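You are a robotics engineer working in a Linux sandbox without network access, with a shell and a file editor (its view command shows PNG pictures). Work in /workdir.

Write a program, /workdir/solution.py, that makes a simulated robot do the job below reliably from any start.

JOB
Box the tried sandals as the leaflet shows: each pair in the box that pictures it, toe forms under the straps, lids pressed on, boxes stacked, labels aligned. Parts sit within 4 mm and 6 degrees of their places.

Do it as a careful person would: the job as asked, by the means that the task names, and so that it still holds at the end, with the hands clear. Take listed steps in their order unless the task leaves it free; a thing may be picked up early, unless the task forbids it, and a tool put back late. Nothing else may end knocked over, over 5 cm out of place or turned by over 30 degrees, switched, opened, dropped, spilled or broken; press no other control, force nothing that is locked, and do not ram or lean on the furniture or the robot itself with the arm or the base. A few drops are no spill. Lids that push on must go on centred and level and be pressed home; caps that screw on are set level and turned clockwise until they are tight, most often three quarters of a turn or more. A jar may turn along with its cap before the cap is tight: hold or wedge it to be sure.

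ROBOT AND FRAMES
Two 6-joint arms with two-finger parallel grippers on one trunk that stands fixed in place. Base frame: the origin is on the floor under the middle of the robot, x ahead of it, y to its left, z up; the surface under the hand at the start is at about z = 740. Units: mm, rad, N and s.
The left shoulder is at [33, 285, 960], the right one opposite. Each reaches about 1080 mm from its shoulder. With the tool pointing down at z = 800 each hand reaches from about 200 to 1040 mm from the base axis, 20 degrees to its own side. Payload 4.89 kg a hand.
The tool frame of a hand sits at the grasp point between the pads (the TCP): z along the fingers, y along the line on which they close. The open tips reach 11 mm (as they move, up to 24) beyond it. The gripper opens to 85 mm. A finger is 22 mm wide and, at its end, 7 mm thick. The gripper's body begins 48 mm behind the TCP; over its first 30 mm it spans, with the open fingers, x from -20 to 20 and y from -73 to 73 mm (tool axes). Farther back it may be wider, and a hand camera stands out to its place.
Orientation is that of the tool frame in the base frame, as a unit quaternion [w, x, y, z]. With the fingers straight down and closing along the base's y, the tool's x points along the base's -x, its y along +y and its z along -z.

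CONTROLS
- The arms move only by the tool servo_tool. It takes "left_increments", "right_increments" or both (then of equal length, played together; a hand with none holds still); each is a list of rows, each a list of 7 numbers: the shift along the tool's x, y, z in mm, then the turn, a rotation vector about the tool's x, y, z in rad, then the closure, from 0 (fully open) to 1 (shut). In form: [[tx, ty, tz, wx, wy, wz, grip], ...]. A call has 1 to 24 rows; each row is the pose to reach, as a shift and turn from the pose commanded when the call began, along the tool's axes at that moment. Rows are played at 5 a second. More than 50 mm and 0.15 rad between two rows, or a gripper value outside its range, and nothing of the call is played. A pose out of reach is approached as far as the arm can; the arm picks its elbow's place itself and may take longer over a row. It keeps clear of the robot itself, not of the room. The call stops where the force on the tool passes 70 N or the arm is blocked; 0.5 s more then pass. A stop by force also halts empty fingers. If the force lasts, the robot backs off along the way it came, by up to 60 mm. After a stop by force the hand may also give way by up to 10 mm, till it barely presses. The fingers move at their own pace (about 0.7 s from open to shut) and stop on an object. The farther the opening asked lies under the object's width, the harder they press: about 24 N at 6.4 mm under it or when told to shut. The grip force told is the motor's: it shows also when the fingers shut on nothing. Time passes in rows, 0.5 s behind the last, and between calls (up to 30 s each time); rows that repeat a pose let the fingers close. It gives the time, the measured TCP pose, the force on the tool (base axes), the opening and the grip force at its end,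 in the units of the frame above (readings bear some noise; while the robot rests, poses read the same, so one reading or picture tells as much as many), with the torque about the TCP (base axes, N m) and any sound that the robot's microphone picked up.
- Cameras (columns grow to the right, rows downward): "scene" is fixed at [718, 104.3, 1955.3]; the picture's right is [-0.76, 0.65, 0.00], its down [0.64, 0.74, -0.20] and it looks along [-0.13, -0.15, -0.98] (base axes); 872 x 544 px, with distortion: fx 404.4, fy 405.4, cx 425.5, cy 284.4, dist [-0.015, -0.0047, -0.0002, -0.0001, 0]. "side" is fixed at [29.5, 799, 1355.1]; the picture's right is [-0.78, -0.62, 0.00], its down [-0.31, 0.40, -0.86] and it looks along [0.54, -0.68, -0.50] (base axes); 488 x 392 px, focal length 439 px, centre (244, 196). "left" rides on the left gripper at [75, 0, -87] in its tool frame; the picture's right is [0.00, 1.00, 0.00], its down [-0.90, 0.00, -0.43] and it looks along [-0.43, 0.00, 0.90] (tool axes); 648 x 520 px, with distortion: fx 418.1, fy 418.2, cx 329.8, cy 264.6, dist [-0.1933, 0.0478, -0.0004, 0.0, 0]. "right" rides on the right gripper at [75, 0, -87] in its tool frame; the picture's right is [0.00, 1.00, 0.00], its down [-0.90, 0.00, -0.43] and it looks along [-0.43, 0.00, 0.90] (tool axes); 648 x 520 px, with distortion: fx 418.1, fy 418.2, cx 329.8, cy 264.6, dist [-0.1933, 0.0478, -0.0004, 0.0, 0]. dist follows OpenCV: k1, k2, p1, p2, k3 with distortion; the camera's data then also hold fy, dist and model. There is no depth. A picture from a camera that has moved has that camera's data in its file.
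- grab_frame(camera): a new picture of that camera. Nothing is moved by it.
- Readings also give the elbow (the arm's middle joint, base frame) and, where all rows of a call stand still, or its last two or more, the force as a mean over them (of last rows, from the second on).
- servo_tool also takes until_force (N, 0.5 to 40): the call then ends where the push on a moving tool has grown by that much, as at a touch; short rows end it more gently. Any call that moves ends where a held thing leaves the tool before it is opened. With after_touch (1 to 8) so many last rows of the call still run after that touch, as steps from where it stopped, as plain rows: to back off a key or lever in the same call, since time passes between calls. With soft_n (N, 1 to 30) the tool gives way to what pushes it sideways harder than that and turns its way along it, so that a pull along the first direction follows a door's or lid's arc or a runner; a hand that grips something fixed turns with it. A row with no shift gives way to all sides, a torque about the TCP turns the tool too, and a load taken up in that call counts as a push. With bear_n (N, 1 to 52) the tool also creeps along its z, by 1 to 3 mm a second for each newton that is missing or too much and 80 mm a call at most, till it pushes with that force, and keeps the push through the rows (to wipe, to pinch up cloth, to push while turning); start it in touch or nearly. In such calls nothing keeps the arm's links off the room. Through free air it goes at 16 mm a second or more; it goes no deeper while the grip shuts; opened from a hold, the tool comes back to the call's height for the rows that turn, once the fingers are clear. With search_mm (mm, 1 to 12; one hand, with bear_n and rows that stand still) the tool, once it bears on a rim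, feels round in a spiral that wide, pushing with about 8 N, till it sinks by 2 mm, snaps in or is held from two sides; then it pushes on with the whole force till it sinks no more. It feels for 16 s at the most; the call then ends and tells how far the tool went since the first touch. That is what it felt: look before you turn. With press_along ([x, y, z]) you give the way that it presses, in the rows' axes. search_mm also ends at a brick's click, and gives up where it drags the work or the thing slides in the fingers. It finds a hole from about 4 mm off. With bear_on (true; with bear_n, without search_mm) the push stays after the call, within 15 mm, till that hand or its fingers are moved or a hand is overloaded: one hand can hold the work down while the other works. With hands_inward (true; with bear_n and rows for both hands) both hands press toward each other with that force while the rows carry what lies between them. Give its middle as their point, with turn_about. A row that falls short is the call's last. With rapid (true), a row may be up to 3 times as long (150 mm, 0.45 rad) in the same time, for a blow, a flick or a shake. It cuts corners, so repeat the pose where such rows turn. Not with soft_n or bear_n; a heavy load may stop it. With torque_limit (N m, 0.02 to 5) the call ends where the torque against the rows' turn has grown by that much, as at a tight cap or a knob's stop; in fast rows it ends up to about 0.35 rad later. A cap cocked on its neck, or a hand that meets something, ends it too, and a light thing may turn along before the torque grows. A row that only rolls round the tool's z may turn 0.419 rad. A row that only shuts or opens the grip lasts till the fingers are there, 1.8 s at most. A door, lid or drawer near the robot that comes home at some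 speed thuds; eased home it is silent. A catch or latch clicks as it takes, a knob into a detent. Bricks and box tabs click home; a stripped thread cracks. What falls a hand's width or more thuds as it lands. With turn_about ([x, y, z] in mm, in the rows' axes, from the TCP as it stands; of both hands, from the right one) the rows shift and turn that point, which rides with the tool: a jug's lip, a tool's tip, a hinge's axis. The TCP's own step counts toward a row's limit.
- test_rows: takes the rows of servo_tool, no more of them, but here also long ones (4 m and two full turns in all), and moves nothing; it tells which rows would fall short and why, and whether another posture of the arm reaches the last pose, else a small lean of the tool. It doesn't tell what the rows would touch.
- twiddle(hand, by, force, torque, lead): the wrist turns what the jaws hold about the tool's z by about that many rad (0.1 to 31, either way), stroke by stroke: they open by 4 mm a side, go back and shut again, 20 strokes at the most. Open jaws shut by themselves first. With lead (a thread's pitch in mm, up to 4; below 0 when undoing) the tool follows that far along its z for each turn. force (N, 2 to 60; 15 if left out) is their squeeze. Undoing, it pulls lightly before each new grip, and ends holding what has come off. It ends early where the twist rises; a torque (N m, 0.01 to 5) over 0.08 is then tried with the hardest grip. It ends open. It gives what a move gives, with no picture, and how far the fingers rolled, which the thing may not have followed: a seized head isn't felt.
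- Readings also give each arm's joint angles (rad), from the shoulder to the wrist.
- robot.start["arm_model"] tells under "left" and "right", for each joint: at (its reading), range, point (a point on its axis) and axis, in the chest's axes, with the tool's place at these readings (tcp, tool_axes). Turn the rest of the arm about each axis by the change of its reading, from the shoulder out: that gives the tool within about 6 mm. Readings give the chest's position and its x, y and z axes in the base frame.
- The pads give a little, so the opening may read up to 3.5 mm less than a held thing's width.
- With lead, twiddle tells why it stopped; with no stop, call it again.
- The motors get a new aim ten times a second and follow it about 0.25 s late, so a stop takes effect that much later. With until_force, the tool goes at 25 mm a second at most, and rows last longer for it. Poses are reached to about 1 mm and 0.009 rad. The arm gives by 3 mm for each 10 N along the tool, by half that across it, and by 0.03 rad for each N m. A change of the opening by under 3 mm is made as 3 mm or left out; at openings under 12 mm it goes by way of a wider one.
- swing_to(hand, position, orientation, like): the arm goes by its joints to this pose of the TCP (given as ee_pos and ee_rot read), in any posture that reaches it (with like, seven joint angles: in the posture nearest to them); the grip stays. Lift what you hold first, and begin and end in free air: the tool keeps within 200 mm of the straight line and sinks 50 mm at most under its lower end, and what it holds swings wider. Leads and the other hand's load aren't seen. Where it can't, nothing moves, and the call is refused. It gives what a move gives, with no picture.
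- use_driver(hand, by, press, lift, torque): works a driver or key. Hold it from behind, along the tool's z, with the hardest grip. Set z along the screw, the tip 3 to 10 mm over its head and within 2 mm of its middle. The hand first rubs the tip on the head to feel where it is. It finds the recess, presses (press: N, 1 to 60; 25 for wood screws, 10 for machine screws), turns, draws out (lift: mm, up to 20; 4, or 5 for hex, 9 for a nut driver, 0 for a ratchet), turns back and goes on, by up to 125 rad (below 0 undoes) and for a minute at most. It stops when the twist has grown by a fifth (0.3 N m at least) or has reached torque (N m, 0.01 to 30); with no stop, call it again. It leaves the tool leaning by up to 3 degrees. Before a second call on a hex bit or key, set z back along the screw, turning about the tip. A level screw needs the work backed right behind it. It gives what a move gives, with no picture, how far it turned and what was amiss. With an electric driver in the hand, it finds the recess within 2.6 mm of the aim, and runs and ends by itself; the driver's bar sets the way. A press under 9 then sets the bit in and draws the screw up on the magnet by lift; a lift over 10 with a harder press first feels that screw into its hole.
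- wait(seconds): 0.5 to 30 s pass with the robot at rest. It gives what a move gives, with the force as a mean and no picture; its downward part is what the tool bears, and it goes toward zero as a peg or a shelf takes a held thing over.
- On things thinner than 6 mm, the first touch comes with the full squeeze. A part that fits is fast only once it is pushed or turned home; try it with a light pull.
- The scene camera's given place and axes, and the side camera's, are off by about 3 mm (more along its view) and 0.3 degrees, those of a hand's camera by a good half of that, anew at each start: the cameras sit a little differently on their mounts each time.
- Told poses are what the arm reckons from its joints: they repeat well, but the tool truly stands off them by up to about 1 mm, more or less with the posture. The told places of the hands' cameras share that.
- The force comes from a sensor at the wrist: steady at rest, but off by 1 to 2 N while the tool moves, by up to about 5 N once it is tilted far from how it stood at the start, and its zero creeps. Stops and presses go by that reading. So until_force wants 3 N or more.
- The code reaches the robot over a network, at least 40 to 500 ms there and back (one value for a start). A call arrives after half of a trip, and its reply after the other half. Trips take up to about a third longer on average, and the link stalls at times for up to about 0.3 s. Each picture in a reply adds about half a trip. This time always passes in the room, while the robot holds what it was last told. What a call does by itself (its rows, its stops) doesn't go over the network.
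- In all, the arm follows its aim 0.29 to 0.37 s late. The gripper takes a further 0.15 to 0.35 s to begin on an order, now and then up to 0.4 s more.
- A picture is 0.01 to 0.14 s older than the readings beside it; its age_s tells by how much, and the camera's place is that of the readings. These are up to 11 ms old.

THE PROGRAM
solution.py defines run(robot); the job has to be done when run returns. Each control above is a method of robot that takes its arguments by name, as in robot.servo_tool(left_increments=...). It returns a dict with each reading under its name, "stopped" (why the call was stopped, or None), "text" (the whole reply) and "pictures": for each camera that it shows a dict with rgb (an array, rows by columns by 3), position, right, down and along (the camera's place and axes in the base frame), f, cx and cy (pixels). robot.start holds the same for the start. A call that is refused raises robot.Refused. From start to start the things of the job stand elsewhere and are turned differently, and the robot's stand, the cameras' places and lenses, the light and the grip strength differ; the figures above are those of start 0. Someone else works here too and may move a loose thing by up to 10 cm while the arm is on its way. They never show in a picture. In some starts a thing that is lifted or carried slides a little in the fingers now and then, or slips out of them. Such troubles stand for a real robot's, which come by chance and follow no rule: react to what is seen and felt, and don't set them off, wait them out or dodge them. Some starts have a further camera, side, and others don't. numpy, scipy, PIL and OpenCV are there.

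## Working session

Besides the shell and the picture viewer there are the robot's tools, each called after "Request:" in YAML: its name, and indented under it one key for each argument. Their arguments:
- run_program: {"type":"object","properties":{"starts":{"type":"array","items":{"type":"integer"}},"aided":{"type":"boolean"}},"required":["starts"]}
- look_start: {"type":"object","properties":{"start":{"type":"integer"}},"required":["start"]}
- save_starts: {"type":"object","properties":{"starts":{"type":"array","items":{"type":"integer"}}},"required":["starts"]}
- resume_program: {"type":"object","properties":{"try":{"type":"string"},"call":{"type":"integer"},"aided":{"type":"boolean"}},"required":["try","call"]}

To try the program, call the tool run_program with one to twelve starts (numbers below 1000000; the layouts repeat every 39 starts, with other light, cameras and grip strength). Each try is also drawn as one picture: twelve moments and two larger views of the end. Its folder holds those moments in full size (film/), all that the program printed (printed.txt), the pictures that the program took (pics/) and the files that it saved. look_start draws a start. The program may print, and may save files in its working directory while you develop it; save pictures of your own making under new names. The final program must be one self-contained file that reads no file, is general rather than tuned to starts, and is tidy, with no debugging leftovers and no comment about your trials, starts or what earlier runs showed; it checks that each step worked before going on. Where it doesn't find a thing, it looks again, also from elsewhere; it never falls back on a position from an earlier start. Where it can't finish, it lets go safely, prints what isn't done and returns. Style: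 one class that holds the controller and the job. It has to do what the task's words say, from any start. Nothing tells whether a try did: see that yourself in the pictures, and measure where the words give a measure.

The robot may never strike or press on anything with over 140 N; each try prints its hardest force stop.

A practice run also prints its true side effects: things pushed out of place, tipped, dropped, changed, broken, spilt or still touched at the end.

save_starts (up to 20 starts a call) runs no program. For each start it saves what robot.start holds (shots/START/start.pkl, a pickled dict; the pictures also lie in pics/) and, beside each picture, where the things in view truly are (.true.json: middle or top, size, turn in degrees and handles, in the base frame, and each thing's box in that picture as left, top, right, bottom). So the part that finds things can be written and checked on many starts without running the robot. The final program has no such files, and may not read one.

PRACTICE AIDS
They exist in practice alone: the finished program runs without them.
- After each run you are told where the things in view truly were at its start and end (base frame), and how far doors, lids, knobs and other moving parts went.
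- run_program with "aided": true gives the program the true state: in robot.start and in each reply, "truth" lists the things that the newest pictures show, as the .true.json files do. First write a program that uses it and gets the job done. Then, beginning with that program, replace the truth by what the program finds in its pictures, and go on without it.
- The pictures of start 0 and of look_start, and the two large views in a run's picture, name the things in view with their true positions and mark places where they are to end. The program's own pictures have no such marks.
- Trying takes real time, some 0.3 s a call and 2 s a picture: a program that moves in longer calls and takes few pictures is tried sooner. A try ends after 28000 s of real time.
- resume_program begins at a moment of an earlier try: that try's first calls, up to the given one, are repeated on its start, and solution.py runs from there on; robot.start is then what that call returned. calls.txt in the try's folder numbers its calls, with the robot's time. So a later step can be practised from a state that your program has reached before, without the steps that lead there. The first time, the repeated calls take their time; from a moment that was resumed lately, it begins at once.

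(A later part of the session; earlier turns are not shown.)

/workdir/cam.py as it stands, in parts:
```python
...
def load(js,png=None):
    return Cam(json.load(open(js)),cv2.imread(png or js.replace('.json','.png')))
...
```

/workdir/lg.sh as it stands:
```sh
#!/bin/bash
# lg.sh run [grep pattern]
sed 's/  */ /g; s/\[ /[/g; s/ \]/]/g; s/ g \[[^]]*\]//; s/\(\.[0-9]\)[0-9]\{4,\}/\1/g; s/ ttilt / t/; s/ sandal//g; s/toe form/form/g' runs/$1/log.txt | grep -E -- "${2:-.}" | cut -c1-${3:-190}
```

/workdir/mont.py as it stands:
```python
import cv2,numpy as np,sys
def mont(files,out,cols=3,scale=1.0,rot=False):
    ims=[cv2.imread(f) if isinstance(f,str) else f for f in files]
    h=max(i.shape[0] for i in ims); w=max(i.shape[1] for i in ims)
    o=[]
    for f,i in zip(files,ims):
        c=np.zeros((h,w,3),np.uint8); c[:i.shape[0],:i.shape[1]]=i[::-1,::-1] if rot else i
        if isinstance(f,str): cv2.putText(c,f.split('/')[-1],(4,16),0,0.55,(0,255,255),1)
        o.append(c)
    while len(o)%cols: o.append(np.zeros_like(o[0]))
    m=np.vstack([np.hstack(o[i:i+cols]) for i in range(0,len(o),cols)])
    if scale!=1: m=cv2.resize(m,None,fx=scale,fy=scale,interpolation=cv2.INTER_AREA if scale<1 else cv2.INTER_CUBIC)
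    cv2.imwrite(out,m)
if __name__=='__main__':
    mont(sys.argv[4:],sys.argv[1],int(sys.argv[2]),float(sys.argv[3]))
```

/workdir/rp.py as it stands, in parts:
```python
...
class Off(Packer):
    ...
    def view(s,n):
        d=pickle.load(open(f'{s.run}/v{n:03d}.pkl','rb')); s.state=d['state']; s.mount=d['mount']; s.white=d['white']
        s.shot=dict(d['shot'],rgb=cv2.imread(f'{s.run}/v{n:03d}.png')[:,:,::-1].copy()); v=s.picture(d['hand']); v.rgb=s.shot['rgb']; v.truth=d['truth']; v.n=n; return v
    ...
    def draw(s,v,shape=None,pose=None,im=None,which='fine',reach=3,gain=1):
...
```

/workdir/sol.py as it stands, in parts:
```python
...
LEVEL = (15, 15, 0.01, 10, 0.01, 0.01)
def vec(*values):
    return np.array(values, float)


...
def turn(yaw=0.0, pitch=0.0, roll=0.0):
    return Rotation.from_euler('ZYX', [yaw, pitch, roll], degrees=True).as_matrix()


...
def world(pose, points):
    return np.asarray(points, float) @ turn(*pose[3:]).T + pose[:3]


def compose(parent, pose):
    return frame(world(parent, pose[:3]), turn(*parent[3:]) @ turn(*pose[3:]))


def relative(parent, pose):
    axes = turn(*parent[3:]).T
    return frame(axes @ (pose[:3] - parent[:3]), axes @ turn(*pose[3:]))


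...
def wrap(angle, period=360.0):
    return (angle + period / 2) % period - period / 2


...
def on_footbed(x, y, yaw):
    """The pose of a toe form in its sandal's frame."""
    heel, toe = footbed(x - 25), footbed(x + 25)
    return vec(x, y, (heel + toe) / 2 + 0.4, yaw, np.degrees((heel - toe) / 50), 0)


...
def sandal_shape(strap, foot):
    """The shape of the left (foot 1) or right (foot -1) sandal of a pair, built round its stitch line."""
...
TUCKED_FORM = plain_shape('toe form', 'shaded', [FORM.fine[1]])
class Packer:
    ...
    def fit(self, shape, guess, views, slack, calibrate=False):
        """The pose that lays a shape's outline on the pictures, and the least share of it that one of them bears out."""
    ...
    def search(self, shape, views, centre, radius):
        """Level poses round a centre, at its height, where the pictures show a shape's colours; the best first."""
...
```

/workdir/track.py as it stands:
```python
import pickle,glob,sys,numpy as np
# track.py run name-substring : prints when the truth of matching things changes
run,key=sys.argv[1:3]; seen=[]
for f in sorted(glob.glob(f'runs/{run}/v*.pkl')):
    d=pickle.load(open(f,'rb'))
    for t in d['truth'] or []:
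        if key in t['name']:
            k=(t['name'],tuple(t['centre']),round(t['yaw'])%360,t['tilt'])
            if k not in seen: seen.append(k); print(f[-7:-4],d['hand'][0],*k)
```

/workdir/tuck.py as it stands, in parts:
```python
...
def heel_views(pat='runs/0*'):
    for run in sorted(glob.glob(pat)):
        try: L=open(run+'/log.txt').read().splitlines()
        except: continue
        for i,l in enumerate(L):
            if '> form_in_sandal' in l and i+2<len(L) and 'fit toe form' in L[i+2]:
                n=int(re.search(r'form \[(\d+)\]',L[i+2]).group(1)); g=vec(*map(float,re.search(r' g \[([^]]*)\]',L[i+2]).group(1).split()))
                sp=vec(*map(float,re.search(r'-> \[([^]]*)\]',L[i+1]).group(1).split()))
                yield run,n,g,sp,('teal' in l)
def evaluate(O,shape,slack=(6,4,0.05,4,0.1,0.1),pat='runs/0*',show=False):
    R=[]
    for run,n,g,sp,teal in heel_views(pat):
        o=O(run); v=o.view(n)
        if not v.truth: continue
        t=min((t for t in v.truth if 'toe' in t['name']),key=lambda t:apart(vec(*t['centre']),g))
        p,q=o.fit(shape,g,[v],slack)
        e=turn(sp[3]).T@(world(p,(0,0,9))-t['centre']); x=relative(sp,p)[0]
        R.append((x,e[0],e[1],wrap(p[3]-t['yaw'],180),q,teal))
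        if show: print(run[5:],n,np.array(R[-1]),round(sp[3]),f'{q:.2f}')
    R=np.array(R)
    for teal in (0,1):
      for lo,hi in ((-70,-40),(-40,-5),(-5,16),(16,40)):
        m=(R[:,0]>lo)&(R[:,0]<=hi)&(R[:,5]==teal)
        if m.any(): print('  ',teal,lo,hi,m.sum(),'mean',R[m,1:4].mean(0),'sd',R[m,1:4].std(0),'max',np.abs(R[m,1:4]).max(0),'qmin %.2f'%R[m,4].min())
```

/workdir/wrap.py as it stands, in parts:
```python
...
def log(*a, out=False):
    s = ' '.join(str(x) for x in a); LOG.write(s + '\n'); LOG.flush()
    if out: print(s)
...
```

View /workdir/tmp/m.png

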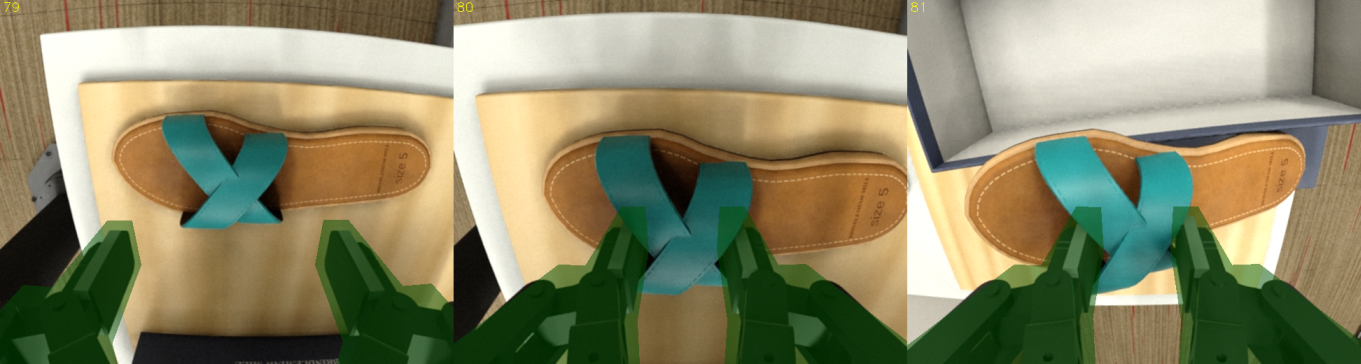

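```bash
cd /workdir && ./lg.sh 037_start17 . 330 | tac | sed '/> close/q' | tac | sed 's/stopped in row \([0-9]*\).*as far along as t/row \1/' | cut -c1-230; python track.py 037_start17 lid | tail; python track.py 037_start17 lagoon | tail -4
```

```text
 > close c380 t986 (box)
 > find c380 t986 (lid, None, [540.2 199.9 847. 0.2 0. -0.])
 fit lid [116] -> [811.7 -78. 748.4 90.2 0. -0.2] q 0.99 ERR [-0.3 -1. -0.6] 0.2 t0
 fit lid [116] -> [811.6 -78. 749. 90.2 -0. 0.] q 0.99 ERR [-0.4 -1. -0.] 0.2 t0
 fit lid [116] -> [811.6 -78. 749. 90.2 -0. 0.] q 0.99 ERR [-0.4 -1. -0.] 0.2 t0
 < find (right, [811.6 -78. 749. -89.8 0. -0.], v116)
 > find c383 t997 (box, [540.2 199.9 847. 0.2 0. -0.], [540.2 199.9 847. 0.2 0. -0.], left, 130)
 !short 384 right [330. -560. 1080.] [328.5 -557.8 1080.1] [0.3 0.3 0.2]
 fit box [117] -> [540.6 200.9 847.2 0.1 -0. -0.] q 0.99 ERR [-0.5 -0. 0.2] 0.1 t0
 fit box [117] -> [540.6 200.9 847. 0.1 -0. -0.] q 0.99 ERR [-0.4 -0.1 0.] 0.1 t0
 fit box [117] -> [540.6 200.9 847. 0.1 -0. -0.] q 0.99 ERR [-0.4 -0.1 0.] 0.1 t0
 < find (left, [540.6 200.9 847. 0.1 -0. -0.], v117)
 > fit_lid c386 t1007 (box, [array([811.6, -78. , 750. , 90.2, 0. , 0.]), array([811.6, -78. , 794. , 90.2, 0. , 0.]), array([811.6, -39. , 963. , 90.2, 0. , 0.]), array([510.6, 200.9, 963. , 90.2, 0. , 0.]), array([510.6, 200.9, 
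 > take_lid c386 t1007 ([811.6 -78. 749. 90.2 0. 0.])
 !short 387 right [812.2 -251. 836.] [814.4 -254.8 835.9] [-0.1 -0.3 0.4]
 fit lid [118] -> [812.6 -78.2 749. 90.4 -0. 0.] q 0.86 ERR [0.6 -1.2 0.] 0.4 t0
 fit lid [119] -> [811.1 -77.5 749. 90.2 -0. 0.] q 1.03 ERR [-0.9 -0.5 -0.] 0.2 t0
 bear [812.1 -77.6 750.1 90.2 -0.3 0.1] ('l', [811.6, 86.3, 778.0], [-2.4, 11.7, 4.9]) ('r', [812.7, -241.8, 776.1], [0.0, -12.7, 0.7])
 bear [811.7 -78.1 792.2 90.2 0.2 0.1] ('l', [811.2, 86.3, 818.7], [-0.5, 11.8, 0.1]) ('r', [812.2, -242.3, 819.6], [0.8, -11.6, -0.2])
 bear [811.3 -58.6 877.4 90.1 0.3 0.1] ('l', [810.9, 105.8, 903.6], [0.2, 11.6, 0.1]) ('r', [811.7, -222.7, 905.2], [0.5, -11.5, -0.2])
 bear [811.7 -39. 963.5 90.3 0.1 -0.1] ('l', [810.9, 125.2, 990.2], [0.4, 12.5, 0.3]) ('r', [812.4, -203.1, 990.8], [0.3, -11.8, -0.5])
 bear [710.4 40.5 963.9 90.2 0.3 -0.1] ('l', [709.7, 205.0, 990.0], [0.1, 9.0, 0.3]) ('r', [711.0, -123.7, 991.8], [0.4, -9.9, -0.5])
 bear [610.2 120.5 962.8 90.2 0.2 -0.1] ('l', [609.5, 285.1, 989.1], [0.5, 10.9, -0.6]) ('r', [610.8, -43.9, 990.4], [0.6, -10.1, -0.7])
 bear [509.9 200.9 964.2 90. 0. 0.2] ('l', [510.0, 359.9, 991.1], [1.1, 3.3, 0.3]) ('r', [510.0, 42.0, 991.3], [-0.4, -1.9, 2.1])
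 EXC in fit_lid c397 v119: the lid is not between the hands
 > recover c397 t1041 ()
 > return_lid c397 t1041 ()
 > drop_lid c397 t1041 ()
 > lid_on c401 t1048 (left, box)
 fit lid [120] -> [541. 198. 907.2 -179.9 -0.1 -0.1] q 0.41 ERR [13.1 4. -35.8] -86.9 t0
 fit lid [120] -> [540.6 196.3 940.3 -179.6 0.1 -5.1] q 0.10 ERR [12.6 1.1 -2.8] -86.6 t0
 fit lid [120] -> [542.3 198.3 906.5 -179.8 -1.3 -0.6] q 0.48 ERR [14.6 4.2 -36.5] -86.8 t0
 fit lid [120] -> [542.4 198.2 906.7 -179.8 -1.5 -0.5] q 0.46 ERR [14.8 4.1 -36.3] -86.8 t0
 fit lid [120] -> [542.5 198.1 906.6 -179.8 -1.6 -0.3] q 0.49 ERR [14.9 4.1 -36.4] -86.8 t0
 fit lid [120] -> [542.2 198.4 906.6 -179.8 -1.3 -0.8] q 0.46 ERR [14.5 4.2 -36.4] -86.8 t0
 < lid_on [542.5 198.1 906.6 -179.8 -1.6 -0.3]
 > take_lid c404 t1055 ([542.5 198.1 906.6 -179.8 -1.6 -0.3])
 fit lid [121] -> [544.1 204.9 906.6 -179.6 -1.6 -0.3] q 0.57 ERR [16.4 10.8 -36.4] -86.6 t0
 fit lid [122] -> [532.3 202.9 906.9 177.8 -1.6 -0.2] q 0.24 ERR [4.7 8.8 -36.1] -89.2 t0
 bear [543. 196.9 906.5 -180. -1.4 -0.2] ('l', [383.5, 196.7, 937.5], [-12.3, 1.5, 2.5]) ('r', [703.9, 196.9, 929.4], [12.9, 0.2, -0.2])
 EXC in take_lid c410 v122: the lid is not between the hands
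 > recover c410 t1070 ()
 !short 412 right [679.1 180.7 990.] [692.1 180. 991.1] [44.6 5.9 -4.]
 > lid_on c412 t1075 (left, box)
 !stop 413 stopped in row 4 (left hand): the held thing left the tool; the commanded pose is now the measured one ('r', [686.2, 135.0, 995.3], [7.3, -1.2, -3.6], 68.0)
 EXC in lid_on c413 v122: stopped in row 4 (left hand): the held thing left the tool; the commanded pose is now the measured one
 > recover c413 t1076 ()
 !short 414 left [386. 197.2 990.] [367.8 197.2 984.6] [-4.9 1.6 -1.2]
calls 417 pictures 122 time 1087 cpu 50
034 l coral slide sandal (540.0, 160.0, 779.0) 180 0
064 l navy box lid (540.0, 202.0, 872.0) 270 0
065 r navy box lid (540.0, 202.0, 871.0) 270 0
066 l coral slide sandal (539.0, 246.0, 779.0) 1 0
066 l coral slide sandal (540.0, 159.0, 779.0) 180 0
066 l navy box lid (540.0, 203.0, 833.0) 270 0
067 l coral slide sandal (539.0, 245.0, 779.0) 1 0
067 l coral slide sandal (541.0, 159.0, 779.0) 180 0
086 r navy box lid (541.0, 203.0, 833.0) 270 0
120 l navy box lid (528.0, 194.0, 957.0) 177 0
071 r lagoon sandal box (540.0, -14.0, 797.0) 270 0
072 r lagoon sandal box (541.0, 200.0, 1014.0) 270 0
073 r lagoon sandal box (540.0, 200.0, 903.0) 271 0
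074 r lagoon sandal box (541.0, 201.0, 895.0) 270 0
```

View /workdir/runs/037_start17/film.png

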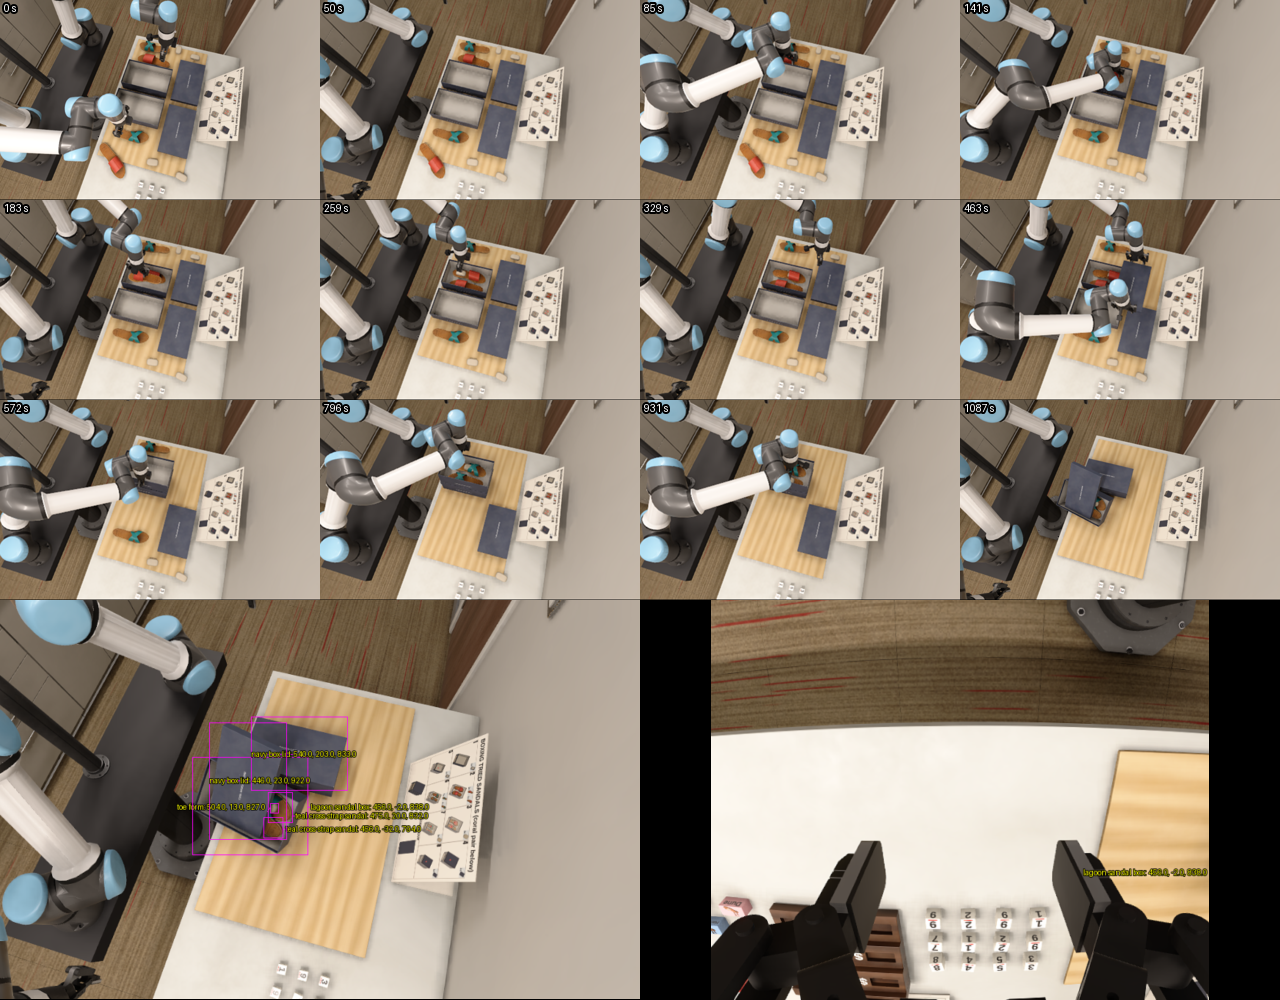

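```bash
cd /workdir && cat > tmp/a.py <<'E'
import re,glob,numpy as np
np.set_printoptions(precision=1,suppress=True,linewidth=200)
for run in sorted(glob.glob('runs/03[467]_*')):
    out=[]
    for l in open(run+'/log.txt'):
        if 'bear [' in l and "('r'" in l and "('l'" in l:
            a=[np.array(x.replace(',',' ').split(),float) for x in re.findall(r'\[([^]]*)\]',l)]
            u=a[1]-a[3]; d=np.linalg.norm(u); u/=d
            out.append(f'{(a[2]@u-a[4]@u)/2:.0f}')
        if '> take_lid' in l: out.append('\n     ')
    print(run[5:],' '.join(out), ' shorts',sum('!short' in l for l in open(run+'/log.txt')))
E
python - < tmp/a.py; sed -n '395,398p' runs/037_start17/calls.txt | cut -c1-400; grep -c . runs/037_start17/calls.txt; ./lg.sh 037_start17 short | head -20
```

```text
034_start33 
      12 12 9 12 12 12 12 13 12 11 13 13 12 12 11 12 
      
      
      
      
       shorts 4
034_start7 
      13 11 8 12 12 12 13 12 13 13 12 12 12 12 12 12 13 
      13 12 12 11 12 12 11 12 12 12 12 12 13 12 12 12 12  shorts 13
036_start1   shorts 0
036_start25 
      12 11 12 11 12 12 12 13 13 12 11 13 12 12  shorts 7
036_start38   shorts 4
036_start4 
      12 12 12 12 12 13 11 11 13 13 13 12 13 13 12 13  shorts 6
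037_start1 
      12 12 11 11 12 12 11 12 13 13 12 12 12 13 11 
      13 11 12 13 12 12 12 12 12 13 12 12 11 12 12 11  shorts 9
037_start17 
      11 12 11 11 13 13 12 12 12 12 11 13 13 13 11 
      12 12 12 12 9 10 3 
      13  shorts 13
037_start22 
      11 12 12 12 11 11 12 11 14 13 11 12 12 12 12 12 
      12 12 12 11 10 10 10 12 13 10 12 13 12 12 12 12 12 13  shorts 17
037_start25 
      12 11 12 11 12 12 12 11 12 11 13 13 11 13 12 
      13 12 12 12 12 11 12 12 12 12 12 12 11 13 12 14 12 11  shorts 10
037_start38 
      11 12 13 12 13 11 12 12 12 12 12 12 12 11 12 11  shorts 8
037_start4 
      12 12 12 12 12 12 13 13 11 12 12 13 13 11 13 12 
      12 12 12 12 11 10 10 12 12 12 12 12 12 12 12 12 12 12 11 11  shorts 13
395 1033.6 s servo_tool
396 1037.2 s servo_tool
397 1040.8 s servo_tool
398 1042.7 s servo_tool
417
 !short 14 right [538. 0.5 1033.] [535.5 0.9 1031.6] [-0.2 -0.3 0.2]
 !short 32 right [539.6 216.2 1038.] [535.6 216.9 1038.5] [-0.2 0.3 0.4]
 !short 40 right [330. -560. 1080.] [326.4 -559.3 1078.] [-0.2 0.1 0.]
 !short 46 right [539.4 216.3 1033.] [540.2 215. 1035.6] [-0.3 0.1 0.1]
 !short 67 right [330. -560. 1080.] [327.5 -559.2 1080.] [-0.3 0.8 0.1]
 !short 200 right [715. 202.4 845.2] [712.2 204.2 842.4] [-0.7 0. 0.2]
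 !short 233 right [330. -560. 1080.] [332.2 -560.4 1083.8] [0.1 0.5 0.]
 !short 294 right [709.8 -300.5 764.5] [709.8 -300.6 767.7] [-2.6 0.8 7.1]
 !short 330 right [891.2 -330.5 988.] [890.2 -326.9 987.8] [-0.7 0. 0.]
 !short 384 right [330. -560. 1080.] [328.5 -557.8 1080.1] [0.3 0.3 0.2]
 !short 387 right [812.2 -251. 836.] [814.4 -254.8 835.9] [-0.1 -0.3 0.4]
 !short 412 right [679.1 180.7 990.] [692.1 180. 991.1] [44.6 5.9 -4.]
 !short 414 left [386. 197.2 990.] [367.8 197.2 984.6] [-4.9 1.6 -1.2]
```

```bash
cd /workdir && cat > tmp/a.py <<'E'
import re,glob,numpy as np
np.set_printoptions(precision=1,suppress=True,linewidth=200)
for run in sorted(glob.glob('runs/03[467]_*')):
    first=False
    for l in open(run+'/log.txt'):
        if '> fit_lid' in l: first=True
        if first and re.search(r'fit lid \[\d+, \d+\]',l):
            a=[np.array(x.replace(',',' ').split(),float) for x in re.findall(r'\[([^]]*)\]',l)]
            print(run[5:],a[0],'slide',a[2]-a[1],'err',a[3]); first=False
E
python - < tmp/a.py; ./lg.sh 037_start25 . 330 | tac | sed '/> square_up/q' | tac | cut -c1-200;  ./lg.sh 037_start4 . 330 | grep -E 'form_in|push|fit form' | tail -30 | grep -v '> form_in' | cut -c1-150
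```

```text
034_start33 [75. 76.] slide [-0.1  0.3 -0.3  0.8 -0.2 -1.4] err [-0.2 -0.   0.5]
034_start7 [70. 71.] slide [   1.3    0.3    0.2 -359.7   -0.3   -0.7] err [0.7 0.1 0.3]
034_start7 [144. 145.] slide [   1.    -1.5    0.5 -359.2   -0.1    0.2] err [0.4 0.8 0. ]
036_start25 [64. 65.] slide [-0.9 -1.6  1.9  0.2 -0.6 -0.5] err [-1.5 -2.5  1.8]
036_start4 [64. 65.] slide [   0.3    1.8   -0.1 -359.6   -0.2   -0.8] err [ 1.2  0.7 -1.2]
037_start1 [64. 65.] slide [ 0.6 -1.1 -0.3  0.3 -0.4 -0.4] err [ 0.3  0.4 -0.5]
037_start1 [121. 122.] slide [ 0.5 -2.   0.  -0.3  0.1 -0.4] err [ 0.4  0.  -0.3]
037_start17 [64. 65.] slide [-0.4 -0.6  0.8  0.  -0.4 -0.5] err [-0.6 -1.2  1.2]
037_start22 [64. 65.] slide [-0.2 -0.1  0.6  0.3 -0.4 -1. ] err [ 0.6 -0.6  0.2]
037_start22 [137. 138.] slide [ 0.1 -1.   0.2 -0.2 -0.3  0.1] err [ 0.3 -0.2  0.3]
037_start25 [64. 65.] slide [-1.2 -1.9  1.4  0.1 -0.6 -0.5] err [-1.7 -1.3  0.8]
037_start25 [127. 128.] slide [  0.3   0.8   1.2 359.4   0.4  -0.9] err [ 0.4 -0.1  1.3]
037_start38 [64. 65.] slide [-0.6 -1.7  0.2  0.2 -0.6 -1.3] err [-0.5 -1.1  0.1]
037_start4 [69. 70.] slide [ 0.2  0.9 -1.5  0.5 -0.2 -0.5] err [ 0.8  0.1 -1.4]
037_start4 [140. 141.] slide [   0.4   -1.1   -1.3 -359.2    0.3    0.2] err [ 0.7  1.  -0.7]
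 > square_up c436 t1124 ([389.3 1.1 916.7 -178.9 -0.1 -0.1], [389.6 3.2 819. -180. -0. 0.])
 !short 437 left [391.4 -110.1 985.] [370.5 110.7 1018.3] [0.4 -0.2 -0.1]
 EXC in square_up c438 v136: a move was refused: row 1 steps farther than a row can; nothing moved
 > recover c438 t1129 ()
 !short 441 right [330. -560. 1080.] [332.9 -560.6 1081.3] [-0.1 0.4 -0.5]
calls 441 pictures 136 time 1138 cpu 51
 fit form [124] -> [602.7 159.8 866.3 -178.5 -0. -0.] q 0.96 ERR [2.7 -0.2 0.3] 0.5 t2
 fit form [124] -> [602.7 159.8 866.3 -178.4 -0. -0.] q 0.96 ERR [2.7 -0.2 0.3] 0.6 t2
 fit form [124, 126] -> [602.9 157.7 868.1 179.4 2.9 25.2] q 0.54 ERR [2.5 1.5 1.3] -1.6 t2
 fit form [124, 126] -> [602.9 159.8 866.3 -177.8 0. -0.] q 0.52 ERR [2.9 -0.2 0.3] 1.2 t2
 fit form [124, 126] -> [602.9 159.8 866.3 -177.9 0. -0.] q 0.52 ERR [2.9 -0.2 0.3] 1.1 t2
 fit form [127] -> [602.9 159.8 866.3 -177.8 0. -0.] q 0.00 ERR [0.9 -1.2 0.3] 1.2 t3
 fit form [128] -> [600.5 168.9 971.4 0.2 0.1 -0.6] q 0.40 ERR [0.5 5. 4.4] 1.2 t3
 fit form [129] -> [600.7 164.1 875.9 0.4 0. -0.] q 0.82 ERR [0.7 0.1 -0.1] 1.4 t3
 fit form [130] -> [600.6 164. 867.1 179.1 -0.6 2.2] q 0.85 ERR [2.7 -0.7 1.1] 0.1 t1
 fit form [130] -> [600.5 164.3 866.3 178.9 -0. -0.] q 0.87 ERR [2.5 -0.7 0.3] -0.1 t1
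 fit form [130] -> [600.5 164.3 866.3 178.9 -0. -0.] q 0.87 ERR [2.5 -0.7 0.3] -0.1 t1
 fit form [132] -> [600.6 164.4 866.2 178.8 1.3 0.] q 0.97 ERR [2.4 -0.5 0.2] -0.2 t1
 fit form [132] -> [600.6 164.5 866.2 178.8 1.3 0.] q 0.97 ERR [2.4 -0.5 0.2] -0.2 t1
 < form_in_sandal [-55. -3.9 15.2 -1.1 1.3 0.]
 > push c415 t995 (right, teal right, [-55. -3.9 15.2 -1.1 1.3 0.], 33, 2.5)
 fit form [133] -> [568.5 162.5 865.2 179. 2.8 0.] q 0.79 ERR [2.1 -0.4 0.2] -0.0 t3
 fit form [133] -> [568.5 162.5 865.2 179. 2.8 0.] q 0.77 ERR [2.1 -0.5 0.2] -0.0 t3
 < form_in_sandal [-22.8 -1.7 14.2 -1.1 2.8 0.]
 > push c422 t1023 (right, teal right, [-22.8 -1.7 14.2 -1.1 2.8 0.], 26.8, 0.1)
 fit form [134] -> [543.1 161.5 864.2 179.3 2.3 0.] q 0.54 ERR [1.8 -0.4 0.2] -0.7 t2
 fit form [134] -> [543.1 161.5 864.2 179.9 2.3 0.] q 0.54 ERR [1.8 -0.5 0.2] -0.1 t2
 < form_in_sandal [2.5 -1.1 13.2 -0.8 2.3 0.]
 > push c429 t1050 (right, teal right, [2.5 -1.1 13.2 -0.8 2.3 0.], 21.4, 0.5)
 fit form [135] -> [523.7 160.8 863.7 179.3 1.2 0.] q 0.37 ERR [2.6 -0.2 0.7] -0.7 t1
 fit form [135] -> [523.7 160.1 863.7 -178.4 1.2 0.] q 0.39 ERR [2.5 -0.9 0.7] 1.6 t1
 < form_in_sandal [22. 0.5 12.7 1.5 1.2 0.]
```

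```bash
cd /workdir && cat > pushes.py <<'E'
from rp import *
import re,glob,sys
def arr(l): return [np.array(x.replace(',',' ').split(),float) for x in re.findall(r'\[([-0-9., e]*)\]',l)]
def pushes(pat):
  for run in sorted(glob.glob(pat)):
    L=open(run+'/log.txt').read().splitlines(); line=''
    for i,l in enumerate(L):
        if '> insert_form' in l:
            if line: print(line)
            line=run[5:].replace('start','')+' '+''.join(w[0] for w in l.split('(')[1].split()[:2])
        if '> push' in l:
            f=arr(l)[0]; d=float(l.split('], ')[1].split(',')[0]); line+=f' |{l.split("(")[1][0]} >{f[0]+d:.1f}'
        if 'fit toe form' in l: n=int(arr(l)[0][0])
        if '< form_in_sandal' in l:
            f=arr(l)[0]; T=pickle.load(open(f'{run}/v{n:03d}.pkl','rb'))['truth']
            line+=f' m({f[0]:.1f},{f[1]:.1f},{f[3]:.0f})'
            if T:
                sp=[arr(k)[2] for k in L[i-5:i] if 'sandal [' in k and 'fit' in k][-1]
                s=min((t for t in T if 'sandal' in t['name'] and 'box' not in t['name']),key=lambda t:np.linalg.norm(vec(*t['centre'])-sp[:3]))
                t=min((t for t in T if 'toe' in t['name']),key=lambda t:np.linalg.norm(vec(*t['centre'])-world(sp,f[:3])))
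                e=turn(s['yaw']).T@(vec(*t['centre'])-s['centre']); line+=f't({e[0]:.0f},{e[1]:.0f},{wrap(t["yaw"]-s["yaw"],180):.0f})'
    if line: print(line)
E
python -c "
from pushes import *
pushes('runs/037*')"
```

```text
037_1 cl m(-58.2,2.9,-0)t(-58,3,-1) |l >-25.2 m(-24.7,0.1,-1)t(-24,0,-2) |l >4.0 m(3.6,1.6,-0)t(4,2,1) |l >24.0 m(23.4,2.4,-0)t(25,3,1)
037_1 cr m(-57.1,0.0,-1)t(-58,-0,-1) |l >-24.1 m(-25.0,-3.0,-6)t(-23,-4,-7) |l >4.0 m(3.3,-2.0,-6)t(5,-2,-5) |l >24.0 m(24.2,-0.5,-6)t(26,0,-4)
037_1 tl m(-56.8,2.5,-1)t(-56,2,-1) |r >-23.8 m(-22.5,0.3,-1)t(-21,0,-1) |r >4.0 m(3.5,1.9,-1)t(5,3,1) |r >24.0 m(23.9,3.4,-1)t(25,5,2)
037_1 tr m(-57.3,-1.4,-1)t(-59,-0,-2) |r >-24.3 m(-26.3,-0.1,-1)t(-27,-0,-1) |r >4.0 m(2.4,-2.8,-2)t(1,-3,-3) |r >24.0 m(22.2,-2.7,-2)t(21,-2,-1)
037_17 cl m(-58.5,0.8,-0)t(-57,1,-1) |l >-25.5 m(-25.8,0.6,-3)t(-24,0,-4) |l >4.0 m(2.9,0.7,-2)t(4,-0,-3) |l >24.0 m(22.7,2.2,-3)t(24,2,-2)
037_17 cr m(-55.8,-0.6,-0)t(-57,0,0) |l >-22.8 m(-22.5,-2.2,0)t(-24,-1,1) |l >4.0 m(4.3,-2.1,0)t(2,-1,1) |l >24.0 m(21.1,-1.2,0)t(21,-0,0)
037_17 tl m(-58.8,2.1,-1)t(-58,1,-1) |r >-25.8 m(-26.6,0.4,-1)t(-25,0,-1) |r >4.0 m(1.9,2.7,-0)t(4,2,1) |r >24.0 m(22.2,3.5,-0)t(24,3,1)
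037_17 tr m(-56.1,-0.6,0)t(-57,0,0) |r >-23.1 m(-26.1,-2.5,-4)t(-24,-2,-5) |r >4.0 m(3.5,-1.3,-4)t(5,-0,-3) |r >24.0 m(23.4,0.5,-4)t(25,2,-2)
037_22 cl m(-58.2,3.9,-0)t(-57,3,0) |l >-25.2 m(-25.1,-1.9,-6)t(-23,-2,-7) |l >4.0 m(4.3,0.8,-6)t(6,1,-5) |l >24.0 m(24.2,3.6,-6)t(26,4,-4)
037_22 cr m(-57.1,-2.2,1)t(-57,-2,0) |l >-24.1 m(-23.7,-2.8,-3)t(-24,-3,-4) |l >4.0 m(3.3,-2.2,-3)t(3,-2,-3) |l >24.0 m(22.9,-0.9,-3)t(22,-1,-2)
037_22 tl m(-56.6,2.6,1)t(-57,3,0) |r >-23.6 m(-24.9,0.4,-4)t(-23,0,-6) |r >4.0 m(3.7,1.8,-4)t(5,1,-4) |r >24.0 m(23.3,3.0,-4)t(25,3,-2)
037_22 tr m(-55.4,-2.3,0)t(-56,-2,0) |r >-22.4 m(-22.1,-1.9,-2)t(-23,-2,-4) |r >4.0 m(4.7,-3.3,-4)t(2,-3,-5) |r >24.0 m(23.2,-1.9,-4)t(22,-2,-4)
037_25 cl m(-57.2,1.1,-0)t(-57,1,-1) |l >-24.2 m(-24.9,0.3,-4)t(-24,-1,-5) |l >4.0 m(3.3,1.3,-3)t(4,1,-3) |l >24.0 m(22.1,2.6,-3)t(22,3,-1)
037_25 cr m(-56.5,-2.7,-1)t(-56,-2,-1) |l >-23.5 m(-24.7,-1.3,-3)t(-23,-1,-3) |l >4.0 m(5.4,-2.7,-4)t(5,-2,-5) |l >24.0 m(21.9,-1.4,-4)t(22,-1,-4)
037_25 tl m(-57.6,0.3,0)t(-57,0,1) |r >-24.6 m(-26.4,-0.6,-2)t(-26,-1,-3) |r >4.0 m(1.0,-0.3,-2)t(2,-1,-1) |r >24.0 m(21.8,0.8,-2)t(22,1,-1)
037_25 tr m(-57.5,-2.0,-0)t(-57,-2,-1) |r >-24.5 m(-24.4,-2.4,-3)t(-23,-3,-4) |r >4.0 m(4.5,-1.9,-3)t(5,-2,-4) |r >24.0 m(22.3,-0.4,-3)t(23,-0,-2)
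037_38 cl m(-57.7,2.3,-0)t(-57,2,0) |l >-24.7 m(-24.5,-1.8,-5)t(-23,-2,-6) |l >4.0 m(4.3,0.2,-5)t(5,0,-4) |l >24.0 m(23.2,1.5,-5)t(24,2,-3)
037_38 cr m(-56.2,-2.3,0)t(-58,-1,-1) |l >-23.2 m(-23.6,-2.3,0)t(-25,-2,0) |l >4.0 m(3.9,-2.7,0)t(2,-2,-1) |l >24.0 m(25.7,-2.1,-0)t(22,-1,0)
037_4 cl m(-59.1,2.2,0)t(-58,3,0) |l >-26.1 m(-26.0,-1.3,-5)t(-24,-2,-6) |l >4.0 m(3.6,0.6,-5)t(5,1,-4) |l >24.0 m(23.1,1.9,-5)t(25,3,-2)
037_4 cr m(-58.0,-0.8,1)t(-58,-1,1) |l >-25.0 m(-23.0,-2.7,-3)t(-23,-3,-4) |l >4.0 m(6.1,0.2,-2)t(4,1,-1) |l >24.0 m(22.9,0.9,-2)t(24,1,-2)
037_4 tl m(-57.0,0.1,2)t(-56,-0,1) |r >-24.0 m(-22.6,-0.2,1)t(-21,-1,1) |r >4.0 m(4.2,1.7,2)t(6,2,2) |r >24.0 m(23.6,1.8,1)t(25,2,1)
037_4 tr m(-55.0,-3.9,-1)t(-56,-4,-1) |r >-22.0 m(-22.8,-1.7,-1)t(-24,-2,-1) |r >4.0 m(2.5,-1.1,-1)t(1,-1,0) |r >24.0 m(22.0,0.5,2)t(21,-0,0)
```

```bash
cd /workdir && cat > heel.py <<'E'
from pushes import *
def views(pat):
  for run in sorted(glob.glob(pat)):
    L=open(run+'/log.txt').read().splitlines()
    for i,l in enumerate(L):
        if '> form_in_sandal' in l:
            k=next(k for k in L[i:] if ' fit ' in k); a=arr(k); w=l.split('(')[1].replace(',','').split()
            o=Off(run); v=o.view(int(a[0][0]))
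            if not v.truth: continue
            T=v.truth; sp=a[1]; f=arr(l)[0]
            s=min((t for t in T if 'sandal' in t['name'] and 'box' not in t['name']),key=lambda t:np.linalg.norm(vec(*t['centre'])-sp[:3]))
            t=min((t for t in T if 'toe' in t['name']),key=lambda t:np.linalg.norm(vec(*t['centre'])-world(sp,f[:3])))
            e=turn(s['yaw']).T@(vec(*t['centre'])-s['centre'])
            yield SimpleNamespace(o=o,v=v,run=run,shape=sandal_shape(w[1],1 if w[2]=='left' else -1),sp=sp,f=f,true=vec(e[0],e[1],wrap(t['yaw']-s['yaw'],180)),s=s,t=t,key=w[1][0]+w[2][0])
def report(name,V,est):
    R=np.array([[x.true[0],*(est(x)-np.append(x.true,0)),x.key[0]=='t',x.key[1]=='r'] for x in V])
    print(name)
    for lo,hi in ((-70,-40),(-40,-5),(-5,14),(14,40)):
        m=(R[:,0]>lo)&(R[:,0]<=hi)
        print('  ',lo,m.sum(),'mean',R[m,1:4].mean(0),'sd',R[m,1:4].std(0).round(2).tolist(),'max',np.abs(R[m,1:4]).max(0),'qmin %.2f'%R[m,4].min(),'x by cl,cr,tl,tr',np.array([R[m&(R[:,5]==a)&(R[:,6]==b),1].mean() for a in (0,1) for b in (0,1)]))
    return R
E
cat > tmp/a.py <<'E'
from heel import *
V=list(views('runs/03[67]*'))
def est(slack):
    def f(x):
        sp,q=x.o.fit(x.shape,x.sp,[x.v],slack)
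        g=compose(sp,on_footbed(*x.f[:2],x.f[3]))
        p,q=max((x.o.fit(TUCKED_FORM,g,[x.v],(6,s,.05,s,.1,.1)) for s in (1.5,4)),key=lambda r:r[1])
        r=relative(sp,p); c=world(r,(0,0,9)); return vec(c[0],c[1],wrap(r[3],180),q)
    return f
for sl in (LEVEL,(15,15,3,10,.01,.01),(15,15,3,10,.5,.5)): report(sl,V,est(sl))
E
time python - < tmp/a.py
```

```text
(15, 15, 0.01, 10, 0.01, 0.01)
   -70 27 mean [ 0.2 -0.2  0.3] sd [0.93, 0.6, 0.49] max [2.1 1.4 1.4] qmin 0.79 x by cl,cr,tl,tr [-0.6  0.8 -0.4  0.9]
   -40 27 mean [-0.4  0.2  0.8] sd [1.13, 0.47, 0.66] max [2.  1.2 2. ] qmin 0.67 x by cl,cr,tl,tr [-0.8 -0.2 -0.9  0.3]
   -5 27 mean [ 0.2 -0.1 -0.3] sd [1.49, 0.59, 0.91] max [3.8 1.3 1.7] qmin 0.41 x by cl,cr,tl,tr [-0.6  1.2 -1.2  1.3]
   14 27 mean [-0.2 -0.2 -1. ] sd [1.45, 0.78, 1.14] max [3.9 2.2 3.4] qmin 0.20 x by cl,cr,tl,tr [-1.   0.7 -1.   0.4]
(15, 15, 3, 10, 0.01, 0.01)
   -70 27 mean [ 0.6 -0.3  0.3] sd [0.97, 0.61, 0.45] max [2.1 1.6 1.3] qmin 0.60 x by cl,cr,tl,tr [-0.2  1.3  0.4  1. ]
   -40 27 mean [-0.1  0.1  0.8] sd [1.02, 0.53, 0.67] max [2.3 1.1 2.4] qmin 0.61 x by cl,cr,tl,tr [-0.6  0.6 -0.9  0.3]
   -5 27 mean [ 0.4 -0.1 -0.3] sd [1.4, 0.66, 1.03] max [3.5 1.8 2.4] qmin 0.41 x by cl,cr,tl,tr [-0.3  1.5 -1.1  1.3]
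   14 27 mean [ 0.1 -0.3 -0.9] sd [1.35, 0.61, 1.11] max [3.7 1.6 3.4] qmin 0.17 x by cl,cr,tl,tr [-0.6  1.1 -1.   0.6]
(15, 15, 3, 10, 0.5, 0.5)
   -70 27 mean [ 0.6 -0.3  0.3] sd [1.03, 0.62, 0.45] max [2.6 1.6 1.5] qmin 0.64 x by cl,cr,tl,tr [-0.1  1.4  0.3  0.8]
   -40 27 mean [-0.1  0.2  0.8] sd [1.12, 0.52, 0.68] max [2.5 1.1 2.4] qmin 0.62 x by cl,cr,tl,tr [-0.7  0.8 -1.1  0.3]
   -5 27 mean [ 0.4 -0.1 -0.3] sd [1.51, 0.66, 1.02] max [3.8 1.8 2.3] qmin 0.40 x by cl,cr,tl,tr [-0.3  1.8 -1.3  1.4]
   14 27 mean [ 0.1 -0.3 -1. ] sd [1.4, 0.72, 1.06] max [3.8 1.9 3.4] qmin 0.20 x by cl,cr,tl,tr [-0.6  1.3 -1.2  0.7]
real	0m31.372s
user	0m30.878s
sys	0m0.418s
```

```bash
cd /workdir && cat > tmp/a.py <<'E'
from heel import *
V=list(views('runs/037*'))
for key in ('cl','cr','tl','tr'):
  for x in V:
    if x.key!=key or x.true[0]<-5 and x.true[0]>-40: continue
    sp,qs=x.o.fit(x.shape,x.sp,[x.v],LEVEL)
    g=compose(sp,on_footbed(*x.f[:2],x.f[3]))
    p,q=max((x.o.fit(TUCKED_FORM,g,[x.v],(6,s,.05,s,.1,.1)) for s in (1.5,4)),key=lambda r:r[1])
    R=turn(x.s['yaw']).T
    es=R@(sp[:3]-x.s['centre']); ef=R@(world(p,(0,0,9))-x.t['centre'])
    if x.true[0]>14 or x.true[0]<-40: print(key,x.run[9:],x.v.n,x.v.hand[0],f'{x.true[0]:.0f}','sandal',es[:2],f'{qs:.2f}','form',ef,f'{q:.2f}',x.s['centre'],x.t['centre'])
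E
time python - < tmp/a.py
```

```text
cl start1 44 l -58 sandal [0.5 0.2] 0.42 form [0.5 0.7 0.3] 0.99 [390.0, 46.0, 779.0] [332.0, 48.0, 777.0]
cl start1 47 l 25 sandal [0.4 0.3] 0.63 form [-1.  -0.   0.6] 0.40 [390.0, 46.0, 779.0] [415.0, 49.0, 774.0]
cl start17 44 l -57 sandal [ 1.1 -0.6] 0.54 form [-0.3 -0.6  0.3] 0.91 [538.0, 246.0, 779.0] [481.0, 246.0, 777.0]
cl start17 47 l 24 sandal [ 1.1 -0.7] 0.74 form [-0.  -0.1  0.6] 0.43 [538.0, 246.0, 779.0] [562.0, 248.0, 774.0]
cl start22 44 l -57 sandal [1.1 0.3] 0.59 form [-0.   0.9  0.3] 0.96 [389.0, 245.0, 779.0] [332.0, 248.0, 777.0]
cl start22 47 l 26 sandal [1.1 0.2] 0.74 form [-0.7 -0.3  0.6] 0.36 [389.0, 245.0, 779.0] [415.0, 249.0, 774.0]
cl start25 44 l -57 sandal [-0.4 -0.3] 0.50 form [-0.4  0.4  0.2] 0.86 [389.0, 47.0, 779.0] [332.0, 47.0, 777.0]
cl start25 47 l 22 sandal [-0.1  0. ] 0.73 form [ 0.2 -0.3  0.7] 0.40 [389.0, 47.0, 779.0] [411.0, 50.0, 774.0]
cl start38 44 l -57 sandal [ 0.7 -0.7] 0.48 form [ 0.1 -0.5  0.2] 0.89 [590.0, 195.0, 779.0] [533.0, 197.0, 777.0]
cl start38 47 l 24 sandal [ 0.6 -0.4] 0.73 form [-0.1 -0.8  0.6] 0.37 [590.0, 195.0, 779.0] [614.0, 197.0, 774.0]
cl start4 44 l -58 sandal [0.6 0.1] 0.42 form [-0.3 -0.1  0.3] 0.99 [539.0, 246.0, 779.0] [481.0, 248.0, 777.0]
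cl start4 47 l 25 sandal [0.7 0.4] 0.69 form [-1.1 -0.5  0.6] 0.38 [539.0, 246.0, 779.0] [564.0, 249.0, 774.0]
cr start1 56 l -58 sandal [-0.4  0.2] 0.25 form [0.7 0.6 0.2] 0.92 [390.0, -39.0, 779.0] [448.0, -39.0, 777.0]
cr start1 59 l 26 sandal [ 1.4 -0.1] 0.60 form [-0.2 -0.7  0.6] 0.25 [390.0, -39.0, 779.0] [364.0, -39.0, 774.0]
cr start17 56 l -57 sandal [-1.4  1.1] 0.33 form [0.  0.2 0.2] 0.83 [540.0, 160.0, 779.0] [597.0, 160.0, 777.0]
cr start17 59 l 21 sandal [0.8 0.7] 0.66 form [ 1.1 -0.6  0.7] 0.31 [540.0, 160.0, 779.0] [519.0, 160.0, 774.0]
cr start22 56 l -57 sandal [-1.2 -0.8] 0.30 form [-1.1 -0.6  0.2] 0.95 [390.0, 160.0, 779.0] [447.0, 162.0, 777.0]
cr start22 59 l 22 sandal [-1.7 -0.9] 0.56 form [-0.6 -0.9  0.6] 0.36 [390.0, 160.0, 779.0] [368.0, 161.0, 774.0]
cr start25 56 l -56 sandal [-0.3 -0. ] 0.26 form [-0.6 -1.   0.2] 0.96 [390.0, -40.0, 779.0] [446.0, -39.0, 777.0]
cr start25 59 l 22 sandal [-0.5  0.1] 0.51 form [-0.1 -0.6  0.7] 0.37 [390.0, -40.0, 779.0] [368.0, -39.0, 774.0]
cr start38 56 l -58 sandal [-1.7  0.8] 0.31 form [0.3 0.1 0.2] 0.79 [590.0, 110.0, 779.0] [648.0, 111.0, 777.0]
cr start38 59 l 22 sandal [-1.7  0.5] 0.57 form [ 2.2 -0.8  0.6] 0.22 [590.0, 110.0, 779.0] [568.0, 111.0, 774.0]
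cr start4 60 l -58 sandal [0.9 0.2] 0.31 form [1.1 0.3 0.3] 0.96 [540.0, 161.0, 779.0] [598.0, 162.0, 777.0]
cr start4 63 l 24 sandal [-0.6  0.3] 0.54 form [1.5 2.6 0.6] 0.20 [539.0, 161.0, 779.0] [515.0, 160.0, 774.0]
tl start1 101 r -56 sandal [1.8 0.9] 0.46 form [1.2 0.9 0.2] 0.94 [390.0, 45.0, 876.0] [334.0, 47.0, 875.0]
tl start1 104 r 25 sandal [1.8 1.1] 0.72 form [ 0.9 -0.3  0.6] 0.39 [390.0, 45.0, 876.0] [415.0, 50.0, 872.0]
tl start17 99 r -58 sandal [ 0.4 -1.9] 0.46 form [-0.1 -0.9  0.3] 0.95 [540.0, 245.0, 876.0] [482.0, 246.0, 875.0]
tl start17 102 r 24 sandal [ 0.4 -1.9] 0.72 form [-1.1 -1.4  0.7] 0.43 [540.0, 245.0, 876.0] [564.0, 248.0, 872.0]
tl start22 111 r -57 sandal [-0.6 -1.7] 0.28 form [-0.  -1.5  0.2] 0.94 [391.0, 247.0, 876.0] [334.0, 250.0, 875.0]
tl start22 114 r 25 sandal [ 1.1 -1.8] 0.69 form [-0.4 -1.9  0.6] 0.39 [391.0, 247.0, 876.0] [416.0, 250.0, 872.0]
tl start25 107 r -57 sandal [-1.  -0.8] 0.48 form [-1.5 -0.9  0.2] 0.88 [389.0, 46.0, 876.0] [332.0, 46.0, 875.0]
tl start25 110 r 22 sandal [-1.4 -0.5] 0.70 form [-1.3 -0.5  0.7] 0.39 [389.0, 46.0, 876.0] [411.0, 47.0, 872.0]
tl start4 113 r -56 sandal [ 2.5 -0.7] 0.46 form [ 1.7 -0.3  0.2] 0.95 [539.0, 246.0, 876.0] [483.0, 245.0, 875.0]
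tl start4 116 r 25 sandal [ 2.6 -0.7] 0.72 form [ 1.4 -0.6  0.6] 0.40 [539.0, 246.0, 876.0] [564.0, 248.0, 872.0]
tr start1 113 r -59 sandal [-3.6  0.4] 0.25 form [-1.1 -0.8  1.3] 0.85 [391.0, -39.0, 876.0] [450.0, -39.0, 875.0]
tr start1 116 r 21 sandal [-3.4  0.7] 0.52 form [-1.5 -0.7 -0.3] 0.35 [391.0, -39.0, 876.0] [370.0, -37.0, 872.0]
tr start17 112 r -57 sandal [-0.8  2. ] 0.32 form [0.3 1.2 0.2] 0.92 [541.0, 159.0, 876.0] [598.0, 159.0, 875.0]
tr start17 115 r 25 sandal [1.1 2. ] 0.69 form [-0.3  0.7  0.6] 0.38 [541.0, 159.0, 876.0] [516.0, 157.0, 872.0]
tr start22 129 r -56 sandal [-1.7  0.9] 0.27 form [-1.   1.  -0.4] 0.89 [392.0, 160.0, 876.0] [448.0, 162.0, 875.0]
tr start22 132 r 22 sandal [-1.9  1.1] 0.51 form [-0.5  1.1  0. ] 0.34 [392.0, 160.0, 876.0] [370.0, 162.0, 872.0]
tr start25 119 r -57 sandal [1.7 1.1] 0.43 form [1.4 1.4 0.2] 0.88 [390.0, -43.0, 876.0] [447.0, -40.0, 875.0]
tr start25 122 r 23 sandal [1.8 0.8] 0.67 form [1.3 0.8 0.7] 0.38 [390.0, -43.0, 876.0] [367.0, -43.0, 872.0]
tr start4 132 r -56 sandal [-3.6  0.3] 0.38 form [-2.3  0.5  0.2] 0.97 [542.0, 161.0, 876.0] [598.0, 165.0, 875.0]
tr start4 135 r 21 sandal [-3.6  0.4] 0.55 form [-2.5  0.5  0.7] 0.39 [542.0, 161.0, 876.0] [521.0, 161.0, 872.0]
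real	0m8.118s
user	0m7.993s
sys	0m0.266s
```

```bash
cd /workdir && cat > tmp/a.py <<'E'
from heel import *
V=list(views('runs/037_start38'))+list(views('runs/037_start1'))
ims=[]
for x in V:
  if (x.run[-2:]=='38' and x.v.n in (47,59)) or (x.run[-2:]=='t1' and x.v.n in (104,116)):
    sp,qs=x.o.fit(x.shape,x.sp,[x.v],LEVEL)
    g=compose(sp,on_footbed(*x.f[:2],x.f[3]))
    p,q=max((x.o.fit(TUCKED_FORM,g,[x.v],(6,s,.05,s,.1,.1)) for s in (1.5,4)),key=lambda r:r[1])
    im=x.o.draw(x.v,x.shape,sp,gain=1.4); im=x.o.draw(x.v,TUCKED_FORM,p,im); ims.append(cv2.resize(im[:,230:430],None,fx=1.7,fy=1.7))
mont(ims,'tmp/m.png',4,1)
E
time python - < tmp/a.py
```

```text
real	0m1.380s
user	0m1.416s
sys	0m0.117s
```

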